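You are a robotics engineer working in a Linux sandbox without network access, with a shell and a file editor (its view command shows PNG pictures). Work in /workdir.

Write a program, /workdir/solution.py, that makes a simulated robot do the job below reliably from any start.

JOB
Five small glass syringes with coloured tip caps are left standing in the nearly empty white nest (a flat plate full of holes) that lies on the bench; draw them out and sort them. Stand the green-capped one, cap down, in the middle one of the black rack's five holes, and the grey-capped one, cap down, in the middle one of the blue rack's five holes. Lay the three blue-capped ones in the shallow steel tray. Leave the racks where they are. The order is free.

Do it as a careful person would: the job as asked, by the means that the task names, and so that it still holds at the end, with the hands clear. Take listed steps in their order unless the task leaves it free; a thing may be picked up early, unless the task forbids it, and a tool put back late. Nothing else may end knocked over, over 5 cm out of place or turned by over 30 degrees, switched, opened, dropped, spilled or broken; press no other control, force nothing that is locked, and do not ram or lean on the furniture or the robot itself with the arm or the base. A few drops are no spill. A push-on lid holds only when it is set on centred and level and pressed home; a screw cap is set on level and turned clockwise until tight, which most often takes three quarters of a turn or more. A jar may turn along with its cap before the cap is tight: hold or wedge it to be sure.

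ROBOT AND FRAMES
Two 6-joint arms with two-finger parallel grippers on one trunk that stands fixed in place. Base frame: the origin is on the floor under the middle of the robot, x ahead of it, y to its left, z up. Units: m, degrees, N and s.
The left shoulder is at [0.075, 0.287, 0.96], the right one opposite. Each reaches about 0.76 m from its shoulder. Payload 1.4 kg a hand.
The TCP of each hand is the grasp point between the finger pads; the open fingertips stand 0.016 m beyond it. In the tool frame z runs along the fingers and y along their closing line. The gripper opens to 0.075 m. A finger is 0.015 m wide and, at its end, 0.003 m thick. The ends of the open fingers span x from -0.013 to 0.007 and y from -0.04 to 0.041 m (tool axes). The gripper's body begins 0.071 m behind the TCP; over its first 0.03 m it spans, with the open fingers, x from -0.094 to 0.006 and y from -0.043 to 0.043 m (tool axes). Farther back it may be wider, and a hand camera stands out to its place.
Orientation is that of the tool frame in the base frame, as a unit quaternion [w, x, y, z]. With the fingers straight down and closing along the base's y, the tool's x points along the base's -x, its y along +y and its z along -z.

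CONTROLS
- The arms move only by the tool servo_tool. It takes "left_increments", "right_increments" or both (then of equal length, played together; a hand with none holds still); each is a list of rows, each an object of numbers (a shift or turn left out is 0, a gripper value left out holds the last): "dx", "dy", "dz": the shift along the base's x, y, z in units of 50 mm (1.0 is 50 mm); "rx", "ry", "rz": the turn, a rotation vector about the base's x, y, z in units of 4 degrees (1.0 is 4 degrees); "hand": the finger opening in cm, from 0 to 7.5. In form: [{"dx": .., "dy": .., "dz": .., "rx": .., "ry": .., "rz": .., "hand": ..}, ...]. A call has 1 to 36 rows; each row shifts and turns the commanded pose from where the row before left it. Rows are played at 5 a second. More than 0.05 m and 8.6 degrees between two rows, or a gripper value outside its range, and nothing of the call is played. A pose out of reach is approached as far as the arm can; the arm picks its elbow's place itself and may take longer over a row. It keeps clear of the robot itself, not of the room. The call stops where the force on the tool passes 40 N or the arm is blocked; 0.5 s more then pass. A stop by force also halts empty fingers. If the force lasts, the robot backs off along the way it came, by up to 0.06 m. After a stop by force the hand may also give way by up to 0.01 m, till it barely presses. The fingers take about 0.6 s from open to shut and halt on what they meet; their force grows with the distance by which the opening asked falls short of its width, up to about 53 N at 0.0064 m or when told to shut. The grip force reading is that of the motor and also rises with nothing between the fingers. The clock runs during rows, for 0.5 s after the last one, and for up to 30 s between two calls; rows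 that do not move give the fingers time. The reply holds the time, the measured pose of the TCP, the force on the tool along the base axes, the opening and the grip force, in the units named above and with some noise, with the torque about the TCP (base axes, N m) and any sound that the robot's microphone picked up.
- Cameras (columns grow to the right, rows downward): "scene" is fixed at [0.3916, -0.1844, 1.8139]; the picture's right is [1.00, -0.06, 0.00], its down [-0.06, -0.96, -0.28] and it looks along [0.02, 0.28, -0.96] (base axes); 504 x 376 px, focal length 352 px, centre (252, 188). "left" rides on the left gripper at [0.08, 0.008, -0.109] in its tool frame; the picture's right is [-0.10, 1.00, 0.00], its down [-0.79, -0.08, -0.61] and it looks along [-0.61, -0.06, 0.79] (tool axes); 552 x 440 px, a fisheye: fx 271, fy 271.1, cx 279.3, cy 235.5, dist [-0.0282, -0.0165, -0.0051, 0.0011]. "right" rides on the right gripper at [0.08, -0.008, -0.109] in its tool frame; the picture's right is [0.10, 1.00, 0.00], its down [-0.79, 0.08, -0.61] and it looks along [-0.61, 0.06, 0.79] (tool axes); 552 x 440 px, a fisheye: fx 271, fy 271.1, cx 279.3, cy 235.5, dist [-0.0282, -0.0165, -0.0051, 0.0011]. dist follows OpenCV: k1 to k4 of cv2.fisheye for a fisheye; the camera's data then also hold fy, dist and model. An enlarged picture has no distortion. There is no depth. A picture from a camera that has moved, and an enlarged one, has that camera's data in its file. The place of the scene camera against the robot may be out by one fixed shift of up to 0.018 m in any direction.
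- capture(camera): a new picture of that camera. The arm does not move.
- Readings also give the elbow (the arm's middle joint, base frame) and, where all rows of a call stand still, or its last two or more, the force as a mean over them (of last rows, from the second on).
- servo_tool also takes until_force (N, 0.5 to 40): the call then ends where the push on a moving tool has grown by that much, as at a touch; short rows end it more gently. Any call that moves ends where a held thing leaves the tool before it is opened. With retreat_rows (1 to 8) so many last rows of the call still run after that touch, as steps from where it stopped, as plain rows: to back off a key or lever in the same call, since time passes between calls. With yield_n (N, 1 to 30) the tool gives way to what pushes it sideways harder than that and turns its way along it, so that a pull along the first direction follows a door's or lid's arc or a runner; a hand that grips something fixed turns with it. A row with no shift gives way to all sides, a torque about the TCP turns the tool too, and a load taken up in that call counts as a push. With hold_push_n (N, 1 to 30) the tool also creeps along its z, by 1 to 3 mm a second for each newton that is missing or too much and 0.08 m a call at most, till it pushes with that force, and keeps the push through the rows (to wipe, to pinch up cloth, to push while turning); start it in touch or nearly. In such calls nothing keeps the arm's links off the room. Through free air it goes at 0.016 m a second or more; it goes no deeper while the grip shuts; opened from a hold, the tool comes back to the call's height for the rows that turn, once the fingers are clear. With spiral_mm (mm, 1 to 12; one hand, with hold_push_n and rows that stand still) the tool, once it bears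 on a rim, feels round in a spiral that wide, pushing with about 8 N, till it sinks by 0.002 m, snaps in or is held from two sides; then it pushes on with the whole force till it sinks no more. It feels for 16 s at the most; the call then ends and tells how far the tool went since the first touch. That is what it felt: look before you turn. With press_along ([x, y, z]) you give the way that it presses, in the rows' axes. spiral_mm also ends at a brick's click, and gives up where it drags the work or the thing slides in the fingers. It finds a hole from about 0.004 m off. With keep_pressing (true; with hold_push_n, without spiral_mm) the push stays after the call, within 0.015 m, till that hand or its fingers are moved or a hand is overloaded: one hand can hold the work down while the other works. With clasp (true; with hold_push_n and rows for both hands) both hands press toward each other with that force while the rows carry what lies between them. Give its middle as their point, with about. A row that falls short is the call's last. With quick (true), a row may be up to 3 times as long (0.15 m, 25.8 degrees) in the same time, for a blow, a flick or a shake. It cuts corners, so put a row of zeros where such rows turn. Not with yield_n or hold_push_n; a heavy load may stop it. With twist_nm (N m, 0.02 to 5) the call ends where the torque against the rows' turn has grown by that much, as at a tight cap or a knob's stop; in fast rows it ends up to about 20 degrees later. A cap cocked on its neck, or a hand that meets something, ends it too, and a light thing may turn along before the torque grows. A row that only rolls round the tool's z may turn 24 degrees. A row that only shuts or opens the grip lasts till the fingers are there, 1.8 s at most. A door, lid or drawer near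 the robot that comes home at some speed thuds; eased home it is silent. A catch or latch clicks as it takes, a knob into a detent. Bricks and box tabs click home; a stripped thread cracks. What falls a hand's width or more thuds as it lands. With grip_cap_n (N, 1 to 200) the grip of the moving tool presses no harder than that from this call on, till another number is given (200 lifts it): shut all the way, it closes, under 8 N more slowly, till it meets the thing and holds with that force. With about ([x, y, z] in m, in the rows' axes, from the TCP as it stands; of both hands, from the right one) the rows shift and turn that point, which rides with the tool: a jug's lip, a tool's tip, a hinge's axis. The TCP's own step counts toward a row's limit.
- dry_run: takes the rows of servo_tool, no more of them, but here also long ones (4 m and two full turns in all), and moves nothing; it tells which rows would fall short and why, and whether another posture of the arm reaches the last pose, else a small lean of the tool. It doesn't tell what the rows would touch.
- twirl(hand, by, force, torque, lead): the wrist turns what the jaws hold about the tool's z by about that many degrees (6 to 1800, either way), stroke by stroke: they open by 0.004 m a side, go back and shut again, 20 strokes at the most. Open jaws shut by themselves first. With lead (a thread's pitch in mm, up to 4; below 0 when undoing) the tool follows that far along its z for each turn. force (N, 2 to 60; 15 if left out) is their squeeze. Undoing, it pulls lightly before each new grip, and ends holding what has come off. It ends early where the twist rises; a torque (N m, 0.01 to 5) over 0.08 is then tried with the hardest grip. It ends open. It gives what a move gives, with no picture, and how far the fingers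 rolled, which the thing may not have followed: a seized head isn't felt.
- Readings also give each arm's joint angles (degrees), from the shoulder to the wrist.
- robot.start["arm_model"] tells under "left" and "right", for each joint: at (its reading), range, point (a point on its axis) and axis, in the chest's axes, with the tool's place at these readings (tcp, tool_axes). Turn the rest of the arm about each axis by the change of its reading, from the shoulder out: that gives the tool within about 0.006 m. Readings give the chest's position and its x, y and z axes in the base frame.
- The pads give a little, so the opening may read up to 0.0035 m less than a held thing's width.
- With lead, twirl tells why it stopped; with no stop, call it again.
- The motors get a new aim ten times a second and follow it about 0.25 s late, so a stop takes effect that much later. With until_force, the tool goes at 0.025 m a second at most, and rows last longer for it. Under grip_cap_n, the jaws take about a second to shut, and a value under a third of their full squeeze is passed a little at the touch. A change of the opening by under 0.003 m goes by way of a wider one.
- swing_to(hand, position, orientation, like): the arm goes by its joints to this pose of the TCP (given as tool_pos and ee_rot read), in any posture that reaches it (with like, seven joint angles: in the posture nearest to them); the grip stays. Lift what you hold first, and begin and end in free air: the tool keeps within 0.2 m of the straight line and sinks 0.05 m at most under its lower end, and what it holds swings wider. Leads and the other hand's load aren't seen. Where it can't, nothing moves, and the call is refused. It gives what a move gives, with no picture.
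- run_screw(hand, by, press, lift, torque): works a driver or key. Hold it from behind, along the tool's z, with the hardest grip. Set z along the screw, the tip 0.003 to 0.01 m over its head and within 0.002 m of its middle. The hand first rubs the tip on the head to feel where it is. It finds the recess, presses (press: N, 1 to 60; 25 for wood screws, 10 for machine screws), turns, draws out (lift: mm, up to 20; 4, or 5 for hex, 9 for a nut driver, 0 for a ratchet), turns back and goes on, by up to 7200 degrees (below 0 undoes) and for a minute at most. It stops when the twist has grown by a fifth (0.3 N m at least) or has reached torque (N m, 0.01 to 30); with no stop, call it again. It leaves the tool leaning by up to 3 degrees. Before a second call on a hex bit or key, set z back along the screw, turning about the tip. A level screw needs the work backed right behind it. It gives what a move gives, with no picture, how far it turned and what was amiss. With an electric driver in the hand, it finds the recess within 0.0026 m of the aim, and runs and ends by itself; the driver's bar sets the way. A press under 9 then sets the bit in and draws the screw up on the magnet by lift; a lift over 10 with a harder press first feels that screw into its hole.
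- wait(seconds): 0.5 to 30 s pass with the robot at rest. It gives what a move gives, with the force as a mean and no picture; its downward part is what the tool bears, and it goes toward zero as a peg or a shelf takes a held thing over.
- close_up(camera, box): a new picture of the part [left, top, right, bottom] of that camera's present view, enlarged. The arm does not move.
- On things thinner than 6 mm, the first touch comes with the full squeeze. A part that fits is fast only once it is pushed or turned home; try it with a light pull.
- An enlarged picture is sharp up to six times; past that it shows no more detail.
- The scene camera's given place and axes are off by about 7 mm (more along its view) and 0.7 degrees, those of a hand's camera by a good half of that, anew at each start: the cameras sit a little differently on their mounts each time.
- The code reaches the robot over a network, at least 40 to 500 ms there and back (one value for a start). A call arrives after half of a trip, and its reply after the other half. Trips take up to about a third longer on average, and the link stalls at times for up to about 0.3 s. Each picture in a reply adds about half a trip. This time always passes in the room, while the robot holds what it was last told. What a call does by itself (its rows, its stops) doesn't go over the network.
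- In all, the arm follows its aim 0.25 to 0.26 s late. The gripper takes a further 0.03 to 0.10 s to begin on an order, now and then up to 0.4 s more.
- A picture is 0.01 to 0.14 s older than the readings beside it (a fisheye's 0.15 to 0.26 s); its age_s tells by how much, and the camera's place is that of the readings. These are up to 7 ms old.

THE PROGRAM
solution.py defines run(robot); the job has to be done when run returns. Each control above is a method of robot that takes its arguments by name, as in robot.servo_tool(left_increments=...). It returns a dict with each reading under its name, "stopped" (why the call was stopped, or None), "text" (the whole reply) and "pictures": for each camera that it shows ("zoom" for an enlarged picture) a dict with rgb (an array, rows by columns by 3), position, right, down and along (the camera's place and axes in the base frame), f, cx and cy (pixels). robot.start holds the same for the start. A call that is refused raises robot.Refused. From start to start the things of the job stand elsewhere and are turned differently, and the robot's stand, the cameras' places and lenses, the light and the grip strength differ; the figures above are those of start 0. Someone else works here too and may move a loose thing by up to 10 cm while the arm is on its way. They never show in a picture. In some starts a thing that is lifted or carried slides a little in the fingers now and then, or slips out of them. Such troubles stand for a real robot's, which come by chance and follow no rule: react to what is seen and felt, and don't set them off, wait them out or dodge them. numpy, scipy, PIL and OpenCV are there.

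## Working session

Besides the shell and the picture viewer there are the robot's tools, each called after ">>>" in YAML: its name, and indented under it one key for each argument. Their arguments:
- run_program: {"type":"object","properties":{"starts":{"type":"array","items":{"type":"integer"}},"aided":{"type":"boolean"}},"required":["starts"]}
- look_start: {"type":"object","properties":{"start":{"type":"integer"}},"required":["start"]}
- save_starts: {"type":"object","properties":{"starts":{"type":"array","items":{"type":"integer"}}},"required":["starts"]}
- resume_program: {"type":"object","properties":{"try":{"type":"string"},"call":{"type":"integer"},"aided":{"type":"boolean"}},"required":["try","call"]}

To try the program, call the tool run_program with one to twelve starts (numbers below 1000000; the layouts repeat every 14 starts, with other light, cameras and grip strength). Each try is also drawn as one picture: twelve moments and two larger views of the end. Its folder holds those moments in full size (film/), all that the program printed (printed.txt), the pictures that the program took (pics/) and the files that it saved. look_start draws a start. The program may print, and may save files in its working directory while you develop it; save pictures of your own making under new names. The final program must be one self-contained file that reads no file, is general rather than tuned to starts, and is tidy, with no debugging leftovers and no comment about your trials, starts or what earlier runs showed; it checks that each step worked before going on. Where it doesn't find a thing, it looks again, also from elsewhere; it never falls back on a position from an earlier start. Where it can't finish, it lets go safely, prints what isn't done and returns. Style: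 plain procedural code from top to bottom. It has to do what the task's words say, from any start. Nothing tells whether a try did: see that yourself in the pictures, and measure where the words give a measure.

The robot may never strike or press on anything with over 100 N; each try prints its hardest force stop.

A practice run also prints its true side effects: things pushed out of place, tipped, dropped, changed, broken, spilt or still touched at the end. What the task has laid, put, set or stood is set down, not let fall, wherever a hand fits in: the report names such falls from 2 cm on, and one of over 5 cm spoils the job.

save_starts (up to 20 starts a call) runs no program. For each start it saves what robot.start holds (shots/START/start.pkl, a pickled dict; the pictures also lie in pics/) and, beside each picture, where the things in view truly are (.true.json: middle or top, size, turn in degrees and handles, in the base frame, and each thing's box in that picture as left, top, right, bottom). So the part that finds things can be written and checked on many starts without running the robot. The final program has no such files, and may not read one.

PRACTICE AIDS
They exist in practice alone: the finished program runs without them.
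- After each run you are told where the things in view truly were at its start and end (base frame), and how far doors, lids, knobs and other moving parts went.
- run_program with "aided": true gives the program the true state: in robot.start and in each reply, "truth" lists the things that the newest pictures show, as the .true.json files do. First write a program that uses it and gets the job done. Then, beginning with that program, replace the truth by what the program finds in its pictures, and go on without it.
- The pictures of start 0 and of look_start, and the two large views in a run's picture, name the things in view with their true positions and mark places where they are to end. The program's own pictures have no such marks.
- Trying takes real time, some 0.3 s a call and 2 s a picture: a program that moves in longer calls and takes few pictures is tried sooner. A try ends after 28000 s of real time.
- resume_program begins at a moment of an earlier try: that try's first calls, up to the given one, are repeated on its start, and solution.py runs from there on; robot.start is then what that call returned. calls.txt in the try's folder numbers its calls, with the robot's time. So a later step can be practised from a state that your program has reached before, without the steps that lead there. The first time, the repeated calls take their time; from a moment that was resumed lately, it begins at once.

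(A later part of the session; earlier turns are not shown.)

View /workdir/pics/a.png

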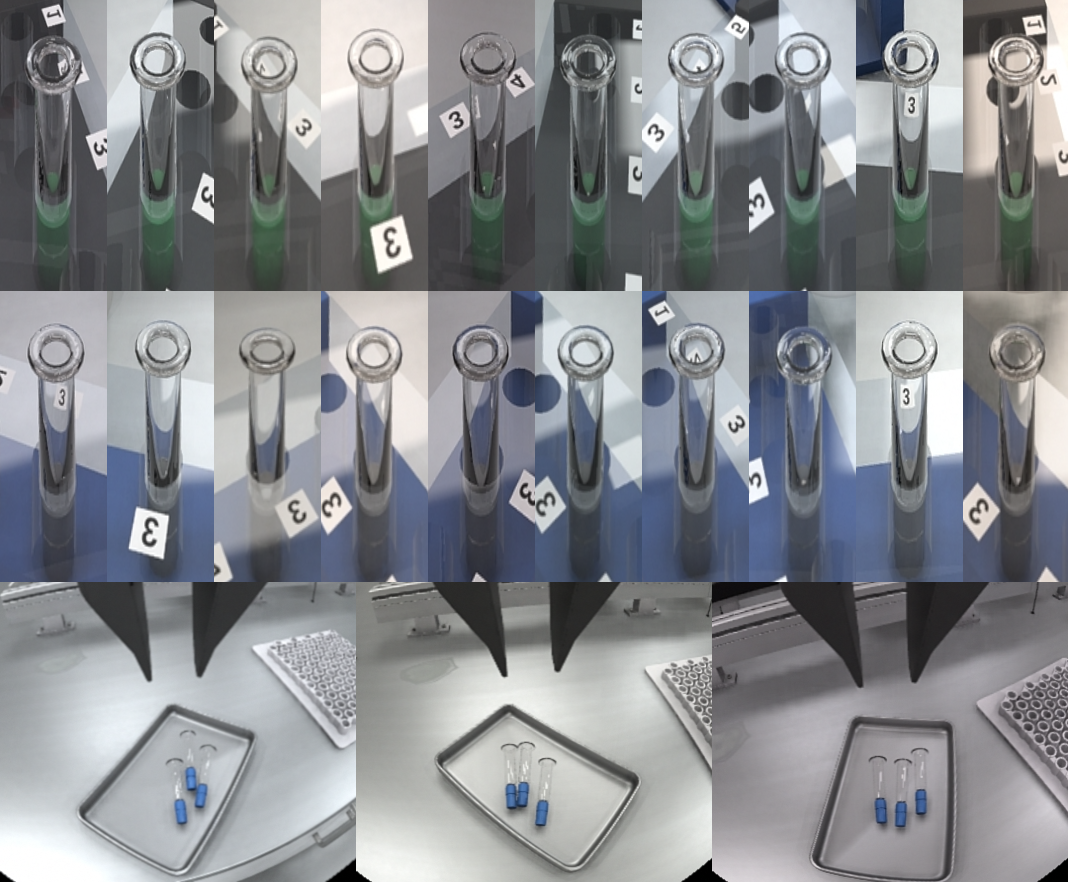

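```bash
cd /workdir; wc -l dev/p?.py dev/dbg.py; cat dev/b.sh; cat dev/p1.py
```

```text
  118 dev/p1.py
  358 dev/p2.py
  215 dev/p3.py
  347 dev/p4.py
   49 dev/dbg.py
 1087 total
#!/bin/bash
cd /workdir; cat dev/p1.py dev/p2.py dev/p3.py dev/p4.py "$@" > solution.py; python -c "import ast;ast.parse(open('solution.py').read())"
"""Draw five syringes out of the nest and sort them into two racks and a tray.

The scene camera gives rough places. Everything close up is steered by the hand's own
camera, because the arm's readings are off by more than the holes allow.

Poses are 4 x 4 matrices. A thing's frame has its origin on the bench under its middle.
"""
import cv2
import numpy as np
from numpy.linalg import inv, norm
from scipy import ndimage
from scipy.optimize import least_squares
from scipy.spatial.transform import Rotation

BENCH = 0.8
WORK_AREA = ((0.22, -0.56), (0.80, 0.52))
JOBS = [("green", "black rack"), ("grey", "blue rack")] + [("blue", "tray")] * 3

# Nest: ten staggered rows of ten rings.
RING_PITCH, ROW_PITCH, RING_TOP = 0.0195, 0.0172, 0.017
RING_INNER, RING_MIDDLE, RING_OUTER = 0.0057, 0.0068, 0.0079
LATTICE = np.array([i - 4.25 - j % 2 / 2 + 1j * (j - 4.5) * 0.75 ** 0.5 for j in range(10) for i in range(10)])
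HOLES = np.c_[LATTICE.real * RING_PITCH, LATTICE.imag * ROW_PITCH / 0.75 ** 0.5, np.full(100, RING_TOP)]

# Rack: a clear block between two end posts on a base, with a numbered label at each hole.
RACK_TOP, RACK_FLOOR, RACK_BEVEL = 0.035, 0.005, 0.0013
RACK_BOXES = np.array([[[-0.07, -0.024, 0.0035], [-0.059, 0.024, RACK_TOP]],
                       [[0.059, -0.024, 0.0035], [0.07, 0.024, RACK_TOP]],
                       [[-0.07, -0.024, -0.001], [0.07, 0.024, 0.0055]]])
LABELS = np.array([[(k - 2) * 0.025, -0.016, RACK_TOP] for k in range(5)])
DIGIT_STROKES_MM = (
    ((-1.8, 1.5), (-0.1, 2.55), (-0.1, -2.4), (-1.8, -2.4), (1.5, -2.4)),
    ((-2, 1.7), (-1.3, 2.5), (-0.2, 2.65), (0.8, 2.2), (1, 1.2), (0.2, 0.1), (-1.3, -1), (-2, -2.25), (1.3, -2.25)),
    ((-1.85, 2.1), (-0.35, 2.7), (1.1, 2), (1, 0.9), (-0.45, 0.2), (1.2, -0.5), (1.3, -1.6), (-0.25, -2.35),
     (-1.95, -1.4)),
    ((0.7, -2.35), (0.7, 2.55), (-2, -1.1), (1.65, -1.1)),
    ((1, 2.5), (-1.6, 2.5), (-1.8, 0.3), (-0.2, 0.7), (1, -0.1), (1.1, -1.3), (-0.3, -2.2), (-1.9, -1.4)))

TRAY_HALF, TRAY_TOP, TRAY_WALL, TRAY_FLOOR = np.array([0.085, 0.055]), 0.018, 0.005, 0.0015

# Syringe, measured from the tip of its cap.
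CAP_END, CAP_RADIUS, CAP_COLLAR, CAP_GROOVE, CAP_LENGTH = 0.004, 0.0046, 0.0048, 0.0123, 0.022
FLANGE_RADIUS, FLANGE_AT = 0.0085, 0.063

# Arm: links, joint ranges, and how far each joint lags behind its command through friction.
SIDE = {"left": 1, "right": -1}
SHOULDER_OUT, UPPER_ARM, FOREARM, WRIST, TCP = 0.02, 0.264, (0.245, 0, 0.06), 0.074, (0.044, 0, 0.1663)
STRAIGHT_ELBOW = np.arctan2(FOREARM[2], FOREARM[0])
JOINT_LOW = np.r_[np.radians([-148, -88]), STRAIGHT_ELBOW + 0.15, np.radians([-88, -88, -118])]
JOINT_HIGH = np.radians([148, 118, 175, 88, 88, 118])
FRICTION_LAG = np.radians([0.19, 0.75, 0.38, 0.18, 0.22, 0.25])
OFFSET_SPREAD = np.radians([0.7, 0.7, 0.7, 2, 2, 2])

# Hand, in the tool's frame: the corner of a fingertip beyond the opening, and where a flange is held.
FINGERTIP, GRIP = (0.006, 0.0013, 0.0155), np.array([-0.004, 0, -0.001])
PICK_OPENING, GRIP_FORCE, CARRY_HEIGHT = 0.026, 15, 0.082

arms = {}
places = {}


# ---------------------------------------------------------------- geometry

def frame(position=(0, 0, 0), rotation=(0, 0, 0)):
    pose = np.eye(4)
    pose[:3, :3] = cv2.Rodrigues(np.array(rotation, float))[0]
    pose[:3, 3] = position
    return pose


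def on_bench(x, y, yaw):
    return frame((x, y, BENCH), (0, 0, yaw))


def yaw_of(pose):
    return np.arctan2(pose[1, 0], pose[0, 0])


def turn_of(pose):
    return Rotation.from_matrix(pose[:3, :3]).as_rotvec()


def apply(pose, points):
    return np.asarray(points) @ pose[:3, :3].T + pose[:3, 3]


def unit(vectors):
    return vectors / (norm(vectors, axis=-1, keepdims=True) + 1e-12)


def nudge(change, pivot):
    """The motion that shifts by change[:3] and turns by change[3:] about a pivot."""
    return frame(change[:3] + pivot, change[3:]) @ frame(-np.asarray(pivot))


def tool_pose(hand, q):
    return (frame(arms[hand]["base"], (0, 0, q[0])) @ frame((SHOULDER_OUT, 0, 0), (0, q[1], 0))
            @ frame((0, 0, UPPER_ARM), (0, q[2] - np.pi / 2, 0)) @ frame(FOREARM, (0, q[3], 0))
            @ frame((WRIST, 0, 0), (0, 0, q[4])) @ frame(rotation=(q[5], 0, 0))
            @ frame(rotation=(0, np.pi / 2, 0)) @ frame(TCP))


def joints_for(hand, pose):
    """Joint angles for a tool pose. Beyond its reach, the arm comes out stretched."""
    wrist = apply(pose, -np.array(TCP)) - arms[hand]["base"]
    azimuth = np.arctan2(wrist[1], wrist[0])
    m = frame(rotation=(0, 0, -azimuth)) @ pose @ frame(rotation=(0, -np.pi / 2, 0))
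    pitch = np.arctan2(-m[2, 0], m[0, 0])
    out = norm(wrist[:2]) - SHOULDER_OUT - WRIST * np.cos(pitch)
    up = wrist[2] + WRIST * np.sin(pitch)
    fore = norm(FOREARM)
    bend = np.arccos(np.clip((out ** 2 + up ** 2 - UPPER_ARM ** 2 - fore ** 2) / (2 * UPPER_ARM * fore), -1, 1))
    shoulder = np.arctan2(out, up) - np.arctan2(fore * np.sin(bend), UPPER_ARM + fore * np.cos(bend))
    elbow = bend + STRAIGHT_ELBOW
    return np.array([azimuth, shoulder, elbow, pitch - shoulder - elbow + np.pi / 2,
                     np.arcsin(np.clip(m[1, 0], -1, 1)), np.arctan2(-m[1, 2], m[1, 1])])
```

```bash
cd /workdir; cat dev/p2.py
```

```text
# ---------------------------------------------------------------- pictures
# A view is a picture with the camera's pose in the frame that is being worked in.

def camera_pose(picture):
    axes = np.array([picture["right"], picture["down"], picture["along"]]).T
    return frame(picture["position"], turn_of(axes))


def moved(view, motion):
    return dict(view, pose=motion @ view["pose"])


def fisheye_factor(view, angle):
    return np.polyval([*view["dist"][::-1], 1], angle ** 2)


def project(view, points):
    d = (np.asarray(points) - view["pose"][:3, 3]) @ view["pose"][:3, :3]
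    scale = 1 / np.maximum(d[..., 2:], 1e-4)
    if view.get("model") == "fisheye":
        off_axis = norm(d[..., :2], axis=-1, keepdims=True) + 1e-12
        angle = np.minimum(np.arctan2(off_axis, d[..., 2:]), 1.5)
        scale = angle * fisheye_factor(view, angle) / off_axis
    return view["f"] * scale * d[..., :2] + (view["cx"] - 0.5, view["cy"] - 0.5)


def inside(view, pixels):
    return ((pixels > 1) & (pixels < np.array(view["rgb"].shape[1::-1]) - 2)).all(-1)


def sample(image, pixels):
    pixels = np.clip(pixels, -9, 9999).astype(np.float32)
    return cv2.remap(image, pixels[..., 0], pixels[..., 1], cv2.INTER_LINEAR, borderMode=cv2.BORDER_REPLICATE)


def brightness(view):
    return view["rgb"].mean(2, dtype=np.float32)


def level_grid(low, high, height, step):
    x, y = np.meshgrid(np.arange(low[0], high[0], step), np.arange(low[1], high[1], step))
    return np.dstack([x, y, np.full_like(x, height)])


def vertex(before, peak, after):
    """Where a parabola through three samples peaks, counted from the middle one."""
    return np.clip((after - before) / (2 * (2 * peak - before - after) + 1e-9), -1, 1)


def refine(view, errors, pivot, tolerance):
    """Move the view's camera so that errors(view), in pixels, become least."""
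    leeway = np.array([0.05, 0.05, 0.005, 0.01, 0.01, 0.3])
    fit = least_squares(lambda x: np.r_[errors(moved(view, nudge(x, pivot))), x / leeway], np.zeros(6),
                        loss="cauchy", f_scale=tolerance, x_scale=[1e-3] * 3 + [1e-2] * 3)
    return moved(view, nudge(fit.x, pivot))


def match_points(view, points, pixels, tolerance):
    return refine(view, lambda trial: (project(trial, points) - pixels).ravel(), points.mean(0), tolerance)


def best_places(grid, layers, count):
    """Slide and turn masks over maps of the bench: the best (score, place) pairs.

    Each layer is a map, a weight, and a function of |x| and |y| in the thing's frame that gives its mask.
    """
    step = grid[0, 1, 0] - grid[0, 0, 0]
    y, x = np.mgrid[-int(0.11 / step):int(0.11 / step) + 1, -int(0.11 / step):int(0.11 / step) + 1] * step
    yaws, scores = np.radians(np.arange(0, 180, 5)), []
    for yaw in yaws:
        along, across = abs(x * np.cos(yaw) + y * np.sin(yaw)), abs(y * np.cos(yaw) - x * np.sin(yaw))
        masks = [(image, weight, mask(along, across)) for image, weight, mask in layers]
        scores.append(sum(cv2.filter2D(image, -1, np.float32(weight * mask / mask.sum()), borderType=cv2.BORDER_CONSTANT)
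                          for image, weight, mask in masks))
    best, turn = np.max(scores, 0), np.argmax(scores, 0)
    peaks = zip(*np.nonzero(best == ndimage.maximum_filter(best, int(0.05 / step))))
    return [(best[at], on_bench(*grid[at][:2], yaws[turn[at]]))
            for at in sorted(peaks, key=lambda at: -best[at])[:count]]


# ---------------------------------------------------------------- the nest

def ring_map(view, grid, softness):
    """How much each point of a level grid looks like the middle of a bright ring."""
    step, pixels = grid[0, 1, 0] - grid[0, 0, 0], project(view, grid)
    top = cv2.GaussianBlur(np.log(sample(brightness(view), pixels) + 20), (0, 0), 0.8)
    slope_x, slope_y = (cv2.Sobel(top, cv2.CV_32F, k, 1 - k) / (8000 * step) for k in (1, 0))
    strength = np.hypot(slope_x, slope_y) + 0.08
    y, x = np.mgrid[-int(0.011 / step):int(0.011 / step) + 1, -int(0.011 / step):int(0.011 / step) + 1] * step
    radius = np.hypot(x, y) + 1e-9
    weight = (np.exp(-0.5 * ((radius - RING_INNER) / softness) ** 2)
              - np.exp(-0.5 * ((radius - RING_OUTER) / softness) ** 2))
    weight /= abs(weight).sum() * radius
    score = cv2.filter2D(slope_x / strength, -1, weight * x) + cv2.filter2D(slope_y / strength, -1, weight * y)
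    return score * ndimage.binary_erosion(inside(view, pixels), np.ones((3, 3)), int(0.008 / step))


def find_rings(view, reach, step, softness, least):
    """Middles of the rings near the view's origin, the clearest first."""
    grid = level_grid((-reach, -reach), (reach, reach), RING_TOP, step)
    s = ring_map(view, grid, softness)
    v, u = np.nonzero((s == ndimage.maximum_filter(s, int(0.022 / step))) & (s > least))
    fine = np.c_[vertex(s[v, u - 1], s[v, u], s[v, u + 1]), vertex(s[v - 1, u], s[v, u], s[v + 1, u]), 0 * u]
    return (grid[v, u] + fine * step)[np.argsort(-s[v, u])]


def grow_lattice(rings):
    """Grow a hexagonal lattice through the rings: those on it, and their places on it as complex numbers."""
    cell = np.array([[1, 0], [0.5, 0.75 ** 0.5]])
    flat, best = rings[:, :2] / RING_PITCH, (rings[:0], rings[:0])
    for seed in flat[:12]:
        offsets = (flat - seed) @ (1, 1j)
        heading = np.angle((offsets[abs(abs(offsets) - 1) < 0.3] ** 6).sum()) / 6
        offsets = offsets * np.exp(-1j * heading)
        steps = np.c_[offsets.real, offsets.imag] @ inv(cell)
        for radius in (1.3, 2.2, 3.2, 4.6, 6.2, 8.2, 12, 12):
            whole = np.round(steps)
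            on = (norm((steps - whole) @ cell, axis=1) < (0.3 if radius < 2 else 0.17))
            on &= norm(whole @ cell, axis=1) < radius
            if on.sum() < 6:
                break
            terms = np.c_[flat, np.ones(len(flat))]
            warp = cv2.findHomography(flat[on], whole[on])[0] if radius > 3 else None
            if warp is None:
                steps = terms @ np.linalg.lstsq(terms[on], whole[on], rcond=None)[0]
            else:
                steps = cv2.perspectiveTransform(flat[None], warp)[0]
        if on.sum() > len(best[0]):
            best = rings[on], whole[on] @ cell @ (1, 1j)
    return best


def track_nest(view):
    """Fit a view that is already within a few millimetres to the nest's rings; None if they don't match."""
    for gate in (0.007, 0.003, 0.002):
        rings = find_rings(view, 0.11, 0.0005, 0.0005, 0.2)
        gaps = norm(rings[:, None] - HOLES, axis=2)
        near = gaps.min(1) < gate
        if near.sum() < max(12, 0.6 * len(rings)):
            return None
        view = match_points(view, HOLES[gaps.argmin(1)[near]], project(view, rings[near]), 1)
    return view


def find_nest(view):
    """Find the whole nest near the view's origin: the view in the nest's frame, or None."""
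    rings, lattice = grow_lattice(find_rings(view, 0.22, 0.0007, 0.0008, 0.15))
    if len(rings) < 55:
        return None
    fits = []
    for sixth in range(3):
        turned = lattice * np.exp(1j * sixth * np.pi / 3)
        turned -= turned[abs(turned - turned.mean()).argmin()]
        for middle in LATTICE:
            found, hole = np.nonzero(abs(turned[:, None] + middle - LATTICE) < 0.1)
            fits.append((HOLES[hole], rings[found]))
    (holes, rings), (rival, _) = sorted(fits, key=lambda fit: -len(fit[0]))[:2]
    if len(holes) < len(rival) + 2:
        return None
    spokes = [(points - points.mean(0)) @ (1, 1j, 0) for points in (holes, rings)]
    yaw = np.angle(np.vdot(*spokes))
    if abs(yaw) > np.pi / 2:
        yaw, holes = yaw + np.pi, holes * (-1, -1, 1)
    place = frame(rings.mean(0), (0, 0, yaw)) @ frame(-holes.mean(0))
    return track_nest(match_points(moved(view, inv(place)), holes, project(view, rings), 3))


def nest_candidates(view):
    """Rough places of plates full of rings on the bench, the nearest to the robot first."""
    grid = level_grid(*WORK_AREA, BENCH + RING_TOP, 0.002)
    top = np.log(sample(brightness(view), project(view, grid)) + 20)
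    dots = cv2.GaussianBlur(top, (0, 0), 1.2) - cv2.GaussianBlur(top, (0, 0), 3)
    grain = np.minimum(abs(np.diff(dots, axis=0, prepend=0)), abs(np.diff(dots, axis=1, prepend=0)))
    density = cv2.blur(np.clip(grain, 0.005, 0.04) - 0.005, (80, 80), borderType=cv2.BORDER_CONSTANT)
    peaks = (density == ndimage.maximum_filter(density, 80)) & (density > 0.6 * density.max())
    return [on_bench(x, y, 0) for x, y, _ in sorted(grid[peaks], key=norm)[:4]]


def cap_signs(view):
    """How clearly each hole shows a green and a blue cap: over 1 means yes, NaN out of sight."""
    towards = unit((view["pose"][:3, 3] - HOLES) * (1, 1, 0))[:, None]
    across = np.linspace(-0.003, 0.003, 9)[:, None]

    def colour(radius, height):
        points = (HOLES[:, None] + np.cross(towards, (0, 0, 1)) * across + (0, 0, height)
                  + towards * radius * np.sqrt(1 - (across / radius) ** 2))
        pixels = project(view, points)
        logs = np.log(sample(view["rgb"].astype(np.float32), pixels) + 8).mean(1)
        return np.where(inside(view, pixels).all(1)[:, None], logs, np.nan)

    red, green, blue = (colour(CAP_RADIUS, 0.002) - np.nanmedian(colour(RING_MIDDLE, 0), 0)).T
    return {"green": (green - np.maximum(red, blue)) / 0.12, "blue": (blue - np.maximum(red, green)) / 0.12}


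def take_stock(view):
    """The colour of the cap in each hole that holds a syringe.

    A grey cap is as grey as an empty hole, but its barrel breaks up the bright rings behind it.
    """
    stock = {hole: colour for colour, signs in cap_signs(view).items() for hole in np.nonzero(signs > 1)[0]}
    eye, angles = view["pose"][:3, 3], np.radians(np.arange(0, 360, 15))
    rims = HOLES[:, None] + RING_MIDDLE * np.c_[np.cos(angles), np.sin(angles), 0 * angles]
    pixels = project(view, rims)
    tone = np.log(sample(cv2.GaussianBlur(brightness(view), (0, 0), 0.7), pixels) + 8)
    neighbours = (norm(HOLES[:, None] - HOLES, axis=2) + ~inside(view, pixels).all(1)).argsort(1)[:, :13]
    broken = abs(np.median(tone[neighbours], 1) - tone)
    sight = rims.reshape(-1, 3) - eye
    part = (HOLES - eye)[:, :2] @ sight[:, :2].T / (sight[:, :2] ** 2).sum(1)
    passing = eye + part[..., None] * sight
    beside, height = norm((passing - HOLES[:, None])[..., :2], axis=2) + (part > 1), passing[..., 2]
    covered = (beside < 0.005) & (height < FLANGE_AT)
    shaded = (beside < np.where(height > 0.052, 0.011, 0.0075)) & (height < FLANGE_AT + 0.012)
    while True:
        free = inside(view, pixels) & (broken < 1) & ~shaded[list(stock)].any(0).reshape(broken.shape)
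        evidence = covered @ ((np.minimum(broken, 0.25) - 0.08) * free).ravel() * (free.mean(1) > 0.7)
        if evidence.max() < 2.2:
            return stock
        stock[evidence.argmax()] = "grey"


# ---------------------------------------------------------------- the racks and the tray

def rack_colour(view, name, pixels):
    """How much each pixel looks like the rack's colour, from 0 to 1, against the bench at some pixels."""
    rgb = cv2.GaussianBlur(view["rgb"].astype(np.float32), (0, 0), 0.7) + 8
    shown = inside(view, pixels)
    bench = sample(rgb, pixels)[shown] if shown.any() else rgb.reshape(-1, 3)
    rgb /= np.median(bench[bench.sum(1) >= np.median(bench.sum(1))], 0)
    blue = np.clip((np.log(rgb[..., 2] / rgb[..., 0]) - 0.2) / 0.25, 0, 1)
    return blue if name == "blue rack" else np.clip((0.6 - rgb.max(2)) / 0.2, 0, 1) * (1 - blue)


def rack_candidates(view, name, low, high):
    """Places where two posts and a base of the rack's colour stand on the bench, the best first."""
    grids = [level_grid(low, high, BENCH + height, 0.003) for height in (RACK_FLOOR, RACK_TOP - 0.003)]
    pixels = [project(view, grid) for grid in grids]
    colour = rack_colour(view, name, pixels[0])
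    base, top = (sample(colour, at) * inside(view, at) for at in pixels)
    solid = np.minimum(base, top)
    return best_places(grids[0], [
        (solid, 0.6, lambda x, y: (x > 0.059) & (x < 0.07) & (y < 0.024)),
        (base, 0.4, lambda x, y: (x < 0.07) & (y < 0.024)),
        (solid, -0.7, lambda x, y: (x > 0.073) & (x < 0.085) & (y < 0.03)),
        (solid, -0.7, lambda x, y: (x < 0.075) & (y > 0.027) & (y < 0.039))], 3)


def rack_outline(eye):
    """Points on the outline of the rack's posts and base as seen from eye, and their outward directions."""
    points, outwards = [], []
    for low, high in RACK_BOXES + [[RACK_BEVEL], [-RACK_BEVEL]]:
        for axis in np.eye(3):
            count = int((high - low) @ axis / 0.002)
            for corner in ((-1, -1), (-1, 1), (1, -1), (1, 1)):
                side = np.insert(corner, axis.argmax(), 0)
                start = np.where(side > 0, high, low)
                edge = start + np.outer(np.arange(1, count + 1) / (count + 1), (high - low) * axis)
                outward = unit(np.cross(axis, edge - eye))
                outward *= np.sign(outward @ side)[:, None]
                points.append(edge + outward * RACK_BEVEL)
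                outwards.append(outward)
    points, outwards = np.vstack(points), np.vstack(outwards)
    free = np.ones(len(points), bool)
    for gap in (0.0009, 0.0025):
        crossings = (RACK_BOXES[:, :, None] - eye) / (points + outwards * gap - eye)
        free &= (crossings.min(1).max(2) > crossings.max(1).min(2)).all(0)
    return points[free], outwards[free]


def find_edges(image, pixels, normals, reach):
    """The dark-to-bright edge near each pixel along its normal, and whether there is one."""
    offsets = np.arange(-reach - 1, reach + 1.01, 0.5)
    profile = sample(image, pixels[:, None] + offsets[:, None] * normals[:, None])
    rise, offsets = profile[:, 2:] - profile[:, :-2], offsets[1:-1]
    crest = (rise[:, 1:-1] >= rise[:, :-2]) & (rise[:, 1:-1] >= rise[:, 2:])
    at = (crest * rise[:, 1:-1] * np.exp(-0.5 * (offsets[1:-1] / reach) ** 2)).argmax(1) + 1
    before, peak, after = (rise[np.arange(len(at)), at + k] for k in (-1, 0, 1))
    shift = offsets[at] + 0.5 * vertex(before, peak, after)
    return pixels + shift[:, None] * normals, (peak > 0.2) & (peak >= before) & (peak >= after)


def find_digits(view, span=14):
    """The labels whose digit is found near its place in the view, and the pixels of those digits."""
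    image, step, labels, pixels = brightness(view), 0.0002, [], []
    for label, strokes in zip(LABELS, DIGIT_STROKES_MM):
        glyph = cv2.polylines(np.ones((370, 370), np.float32), [np.int32(np.array(strokes) * 50 + 185)], False, 0, 50)
        glyph = cv2.GaussianBlur(cv2.resize(glyph, (37, 37), interpolation=cv2.INTER_AREA), (0, 0), 1.3)
        half = (18 + span) * step
        patch = sample(image, project(view, level_grid(label - half, label + half + step / 2, label[2], step)))
        s = cv2.matchTemplate(patch, glyph, cv2.TM_CCOEFF_NORMED)
        v, u = np.array(np.unravel_index(s[1:-1, 1:-1].argmax(), (2 * span - 1,) * 2)) + 1
        shift = np.array([u + vertex(*s[v, u - 1:u + 2]) - span, v + vertex(*s[v - 1:v + 2, u]) - span, 0])
        if s[v, u] > 0.75 and inside(view, project(view, label)):
            labels.append(label)
            pixels.append(project(view, label + shift * step))
    return np.reshape(labels, (-1, 3)), np.reshape(pixels, (-1, 2))


def track_rack(view, reaches=(0.004, 0.0025, 0.0015, 0.001, 0.001)):
    """Fit a view to the rack's outline and digits; None if too little of them matches."""
    image = cv2.GaussianBlur(np.sqrt(view["rgb"][..., 0].astype(np.float32)), (0, 0), 0.8)
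    pivot = np.array([0, 0, RACK_TOP])
    for reach in reaches:
        points, outwards = rack_outline(view["pose"][:3, 3])
        pixels = project(view, points)
        normals = unit(project(view, points + 0.001 * outwards) - pixels)
        reach = max(2.5, reach * view["f"] / norm(view["pose"][:3, 3] - pivot))
        edges, found = find_edges(image, pixels, normals, reach)
        weights = found * inside(view, pixels) * np.where(points[:, 2] < 0.002, 0.3, 1)
        labels, digits = find_digits(view)

        def errors(trial):
            return np.r_[((project(trial, points) - edges) * normals).sum(1) * weights,
                         np.tile((project(trial, labels) - digits).ravel(), 6)]

        view = refine(view, errors, pivot, max(0.7, reach / 6))
    matched = (abs(errors(view)[:len(points)]) < 1) & (weights > 0)
    digits_matched = (norm(project(view, labels) - digits, axis=1) < 1.5).sum()
    view["q"] = matched.mean().round(2), digits_matched
    return view if matched.mean() > 0.4 and digits_matched >= 2 else None


def find_rack(view):
    """Fit a view to a rack that is roughly at its origin, either way round."""
    for yaw in (0, np.pi):
        fitted = track_rack(moved(view, frame(rotation=(0, 0, yaw))), (0.009, 0.006, 0.004, 0.002, 0.001, 0.001))
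        if fitted is not None:
            return fitted
    return None


def tray_candidates(view, low, high):
    """Places where the dark band of the tray's wall runs round on the bench, the best first."""
    grid = level_grid(low, high, BENCH + TRAY_TOP / 2, 0.0025)
    pixels = project(view, grid)
    top = cv2.GaussianBlur(np.log(sample(brightness(view), pixels) + 8), (0, 0), 0.8)
    band = cv2.morphologyEx(top, cv2.MORPH_BLACKHAT, cv2.getStructuringElement(cv2.MORPH_ELLIPSE, (17, 17)))
    band = np.clip(band / 0.5, 0, 1) * inside(view, pixels)

    def depth(x, y):
        return np.minimum(TRAY_HALF[0] - x, TRAY_HALF[1] - y)

    return best_places(grid, [(band, 1, lambda x, y: abs(depth(x, y) - 0.004) < 0.003),
                              (band, -1, lambda x, y: abs(depth(x, y) - 0.026) < 0.006)], 1)


def find_caps(view, colour, low, high):
    """Middles of the green or blue caps that lie in a level part of the view."""
    step = 0.001
    grid = level_grid(low, high, TRAY_FLOOR + CAP_RADIUS, step)
    pixels = project(view, grid)
    logs = np.log(sample(view["rgb"].astype(np.float32), pixels) + 8)
    red, green, blue = np.moveaxis(logs - np.median(logs[inside(view, pixels)], 0), 2, 0)
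    tint = blue - np.maximum(red, green) if colour == "blue" else green - np.maximum(red, blue)
    blobs, count = ndimage.label((tint > 0.2) & inside(view, pixels))
    spots = [grid[blobs == k + 1] for k in range(count)]
    return np.reshape([spot.mean(0) for spot in spots if 0.00006 < len(spot) * step ** 2 < 0.0009], (-1, 3))
```

```bash
cd /workdir; cat dev/p3.py
```

```text
# ---------------------------------------------------------------- the hand and what it holds

def find_fingertips(view, opening):
    """Where the two dark fingertips should be in the tool's frame, and their pixels."""
    image = cv2.GaussianBlur(brightness(view), (0, 0), 0.7)
    tips = np.array([(FINGERTIP[0], side * (opening / 2 + FINGERTIP[1]), FINGERTIP[2]) for side in (-1, 1)])
    mm, found = view["f"] * 0.001 / norm(tips[0] - view["pose"][:3, 3]), []
    pixels = np.dstack(np.indices(image.shape)[::-1])
    for tip in tips:
        apex, body = project(view, [tip, tip + (0, 0.002 * np.sign(tip[1]), -0.022)])
        near_apex, near_body = norm(pixels - apex, axis=2) < 13 * mm, norm(pixels - body, axis=2) < 7 * mm
        dark = image < 0.7 * np.percentile(image[near_body], 15) + 0.3 * np.percentile(image[near_apex], 70)
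        brush = cv2.getStructuringElement(cv2.MORPH_ELLIPSE, (int(1.6 * mm) | 1,) * 2)
        parts = ndimage.label(cv2.morphologyEx(np.uint8(dark), cv2.MORPH_OPEN, brush))[0]
        finger = pixels[(parts == np.bincount(parts[near_body], minlength=2)[1:].argmax() + 1) & near_apex]
        if not len(finger):
            return None
        lead = finger @ unit(apex - body)
        found.append(finger[lead > lead.max() - mm].mean(0))
    return tips, np.array(found)


def upright_patch(view, middle, up, half_width, half_height, step=0.0002):
    """The level lines that the view shows on an upright card through a point, and the card's sideways direction."""
    sideways = unit(np.cross(view["pose"][:3, 3] - middle, up))
    rows, columns = (np.arange(-round(half / step), round(half / step) + 1) * step
                     for half in (half_height + 25 * step, half_width))
    points = middle + rows[:, None, None] * up + columns[:, None] * sideways
    patch = cv2.GaussianBlur(np.log(sample(brightness(view), project(view, points)) + 15), (0, 0), 1.5)
    return (patch - ndimage.gaussian_filter1d(patch, 10, axis=0))[25:-25], sideways


def flange_shift(view, held):
    """How far the flange has moved from where it was gripped, and how well it matched."""
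    patch, sideways = upright_patch(view, held["gripped"], held["up"], 0.012, 0.024)
    s = cv2.matchTemplate(patch, held["pattern"], cv2.TM_CCOEFF_NORMED)
    v, u = np.array(np.unravel_index(s[1:-1, 1:-1].argmax(), np.array(s.shape) - 2)) + 1
    shift = (v + vertex(*s[v - 1:v + 2, u]) - s.shape[0] // 2) * held["up"] + (u - s.shape[1] // 2) * sideways
    return shift * 0.0002, s[v, u]


def cap_outlines(eye, flange, tips):
    """For each trial tip, points on the sides and the end of the cap, and their outward directions."""
    axis = unit(flange - tips)[:, None]
    sideways = unit(np.cross(axis, (eye - tips)[:, None]))
    heights = np.linspace(0.002, CAP_LENGTH - 0.001, 12)[:, None]
    radii = np.where(heights < CAP_GROOVE, CAP_RADIUS, CAP_COLLAR)
    angles = np.linspace(-0.9, 0.9, 9)[:, None]
    rim = np.cos(angles) * np.cross(sideways, axis) + np.sin(angles) * sideways
    outwards = [side * sideways + 0 * heights for side in (-1, 1)] + [rim]
    points = [axis * heights + radii * outward for outward in outwards[:2]] + [CAP_END * rim]
    return tips[:, None] + np.hstack(points), np.hstack(outwards)


def find_tip(view, flange, tip, span):
    """Search round the last known tip for the cap hanging from the flange: its tip, and how clear it is."""
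    rgb = cv2.GaussianBlur(np.sqrt(view["rgb"].astype(np.float32)), (0, 0), 0.8)
    eye = view["pose"][:3, 3]
    for reach, count in ((span, int(span / 0.0004) * 2 + 1), (0.0006, 13)):
        sideways = unit(np.cross(flange - tip, eye - tip))
        trials = np.stack(np.meshgrid(*[np.linspace(-reach, reach, count)] * 2), -1).reshape(-1, 2)
        tips = flange + FLANGE_AT * unit(tip + trials @ [sideways, unit(np.cross(sideways, flange - tip))] - flange)
        points, outwards = cap_outlines(eye, flange, tips)
        within, beyond = (sample(rgb, project(view, points + gap * outwards)) for gap in (-0.0004, 0.0004))
        contrast = norm(beyond - within, axis=2)
        blotches = norm(within - np.median(within, 1, keepdims=True), axis=2)
        scores = (contrast / (contrast + 1.5) - 0.3 * blotches / (blotches + 3)).mean(1)
        tip = tips[scores.argmax()]
    return tip, scores.max()


# ---------------------------------------------------------------- moving and looking

def true_pose(hand):
    return tool_pose(hand, arms[hand]["joints"] + arms[hand]["offsets"])


def read_pose(reply, hand):
    w, x, y, z = reply[hand + "_ee_rot"]
    return frame(reply[hand + "_tool_pos"], Rotation.from_quat([x, y, z, w]).as_rotvec())


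def start_arm(robot, hand):
    pose, picture = read_pose(robot.start, hand), robot.start["pictures"][hand]
    mount = inv(pose) @ camera_pose(picture)
    arms[hand] = dict(base=np.array(robot.start["chest position"]) + (0.06, 0.3 * SIDE[hand], 0),
                      command=pose, lens=picture, given_mount=mount, mount=mount, calibrated=False,
                      opening=0.075, sag=np.zeros(6), offsets=np.zeros(6), held=None)
    arms[hand]["joints"] = joints_for(hand, pose)


def azimuth(hand, point):
    return np.arctan2(*(point - arms[hand]["base"])[1::-1])


def outward(hand, point, swing=0):
    """The level direction from the arm's base to a point."""
    return frame(rotation=(0, 0, azimuth(hand, point) + swing))[:3, 0]


def aim(hand, point, pitch, swing=0, tool_point=(0, 0, 0)):
    """The pose that brings a point of the tool to a place, the fingers leaning outward from straight down."""
    return (frame(point, (0, 0, azimuth(hand, point) + swing)) @ frame(rotation=(0, np.pi - pitch, 0))
            @ frame(-np.asarray(tool_point)))


def shifted(hand, tool_point, point):
    """The present pose, moved with the least turning of the wrist so that a point of the tool comes to a place."""
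    now = apply(true_pose(hand), tool_point)
    return frame(point, (0, 0, azimuth(hand, point) - azimuth(hand, now))) @ frame(-now) @ true_pose(hand)


def reachable(hand, pose, spare=0.0):
    q = joints_for(hand, pose)
    return (q[2] > JOINT_LOW[2] + spare and (q - arms[hand]["offsets"] > JOINT_LOW + spare).all()
            and (q - arms[hand]["offsets"] < JOINT_HIGH - spare).all())


def least_pitch(hand, points, degrees, swing=0, tool_point=(0, 0, 0)):
    """The smallest lean, from so many degrees up, with which the arm reaches all the points with ease."""
    for pitch in np.radians(np.arange(degrees, 68)):
        if all(reachable(hand, aim(hand, point, pitch, swing, tool_point), 0.15) for point in points):
            return pitch
    raise RuntimeError("a place is out of reach")


def play(robot, hand, poses, **options):
    """Command the poses, one a row."""
    arm = arms[hand]
    for first in range(0, len(poses), 36):
        rows = []
        for pose in poses[first:first + 36]:
            shift = (pose[:3, 3] - arm["command"][:3, 3]) / 0.05
            turn = np.degrees(turn_of(pose @ inv(arm["command"]))) / 4
            values = [*shift, *turn, 100 * arm["opening"]]
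            rows.append(dict(zip(("dx", "dy", "dz", "rx", "ry", "rz", "hand"), map(float, values))))
            arm["command"] = pose
        reply = robot.servo_tool(**{hand + "_increments": rows}, **options)
        arm["joints"], arm["width"] = joints_for(hand, read_pose(reply, hand)), reply[hand + "_width"]
        if reply["stopped"] or "out of reach" in reply["text"]:
            arm["command"] = read_pose(reply, hand)
            raise RuntimeError(f"the {hand} arm stopped: {reply['stopped'] or 'out of reach'}")
        if arm["held"] and arm["width"] < 0.007:
            arm["held"] = None
            raise RuntimeError("the syringe slipped out of the fingers")


def move(robot, hand, *goals, straight=True, stride=0.025):
    """Go through the goals, in straight lines or by the joints, leading each joint by its friction's lag."""
    arm, path = arms[hand], [arms[hand]["joints"] + arms[hand]["offsets"]]
    for goal in goals:
        if not reachable(hand, goal, -0.05):
            raise RuntimeError("a place is out of reach")
        first, last, start = path[-1], joints_for(hand, goal), tool_pose(hand, path[-1])
        shift, turn = goal[:3, 3] - start[:3, 3], turn_of(goal @ inv(start))
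        steps = int(max(norm(shift) / stride, max(norm(turn), *abs(last - first)) / 0.07)) + 1
        for part in np.arange(1, steps + 1) / steps:
            on_line = nudge(part * np.r_[shift, turn], start[:3, 3]) @ start
            path.append(joints_for(hand, on_line) if straight else first + part * (last - first))
    wanted, way, poses = path[0], np.zeros(6), []
    for q in path[1:]:
        going = abs(q - wanted) > 0.001
        way, wanted = np.where(going, np.sign(q - wanted), way), np.where(going, q, wanted)
        poses.append(tool_pose(hand, wanted - arm["offsets"] + way * FRICTION_LAG + arm["sag"]))
    play(robot, hand, poses + poses[-1:] * 2)
    arm["sag"] += 0.6 * abs(way) * (wanted - arm["offsets"] - arm["joints"])


def set_opening(robot, hand, opening):
    arms[hand]["opening"] = opening
    play(robot, hand, [arms[hand]["command"]] * 3, grip_cap_n=GRIP_FORCE)


def box_round(view, points):
    """The part of a picture that holds the points."""
    pixels, size = project(view, points), np.array(view["rgb"].shape[1::-1])
    low = np.clip(pixels.min(0) - 4, 0, size - 40)
    return [int(edge) for edge in (*low, *np.clip(pixels.max(0) + 4, low + 39, size - 1))]


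def corners(place, half_x, half_y, top):
    return apply(place, [(x, y, z) for x in (-half_x, half_x) for y in (-half_y, half_y) for z in (0, top)])


def look(robot, hand, points=None):
    """A view from a hand, in the base frame: the whole picture, or the part round some points enlarged."""
    arm = arms[hand]
    if points is None:
        picture = robot.capture(camera=hand)["pictures"][hand]
    else:
        box = box_round(dict(arm["lens"], pose=true_pose(hand) @ arm["mount"]), points)
        picture = robot.close_up(camera=hand, box=box)["pictures"]["zoom"]
    arm["joints"] = joints_for(hand, camera_pose(picture) @ inv(arm["given_mount"]))
    return dict(picture, pose=true_pose(hand) @ arm["mount"])


def adopt(hand, name, view):
    """Make the arm's joint offsets and the thing's place agree with a view fitted to that thing."""
    arm, measured = arms[hand], view["pose"] @ inv(arms[hand]["mount"])
    implied = true_pose(hand) @ inv(measured)
    change = inv(places[name]) @ implied
    unmoved = norm(change[:2, 3]) < 0.035 and abs(yaw_of(change)) < 0.15

    def offsets(x):
        return joints_for(hand, on_bench(*x) @ measured) - arm["joints"]

    def surprise(x):
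        gap = inv(places[name]) @ on_bench(*x)
        return np.r_[(offsets(x) - arm["offsets"]) / OFFSET_SPREAD,
                     unmoved * gap[:2, 3] / 0.012, unmoved * yaw_of(gap) / 0.012]

    best = least_squares(surprise, [*implied[:2, 3], yaw_of(implied)], x_scale=0.01).x
    arm["offsets"], places[name] = offsets(best), on_bench(*best)
```

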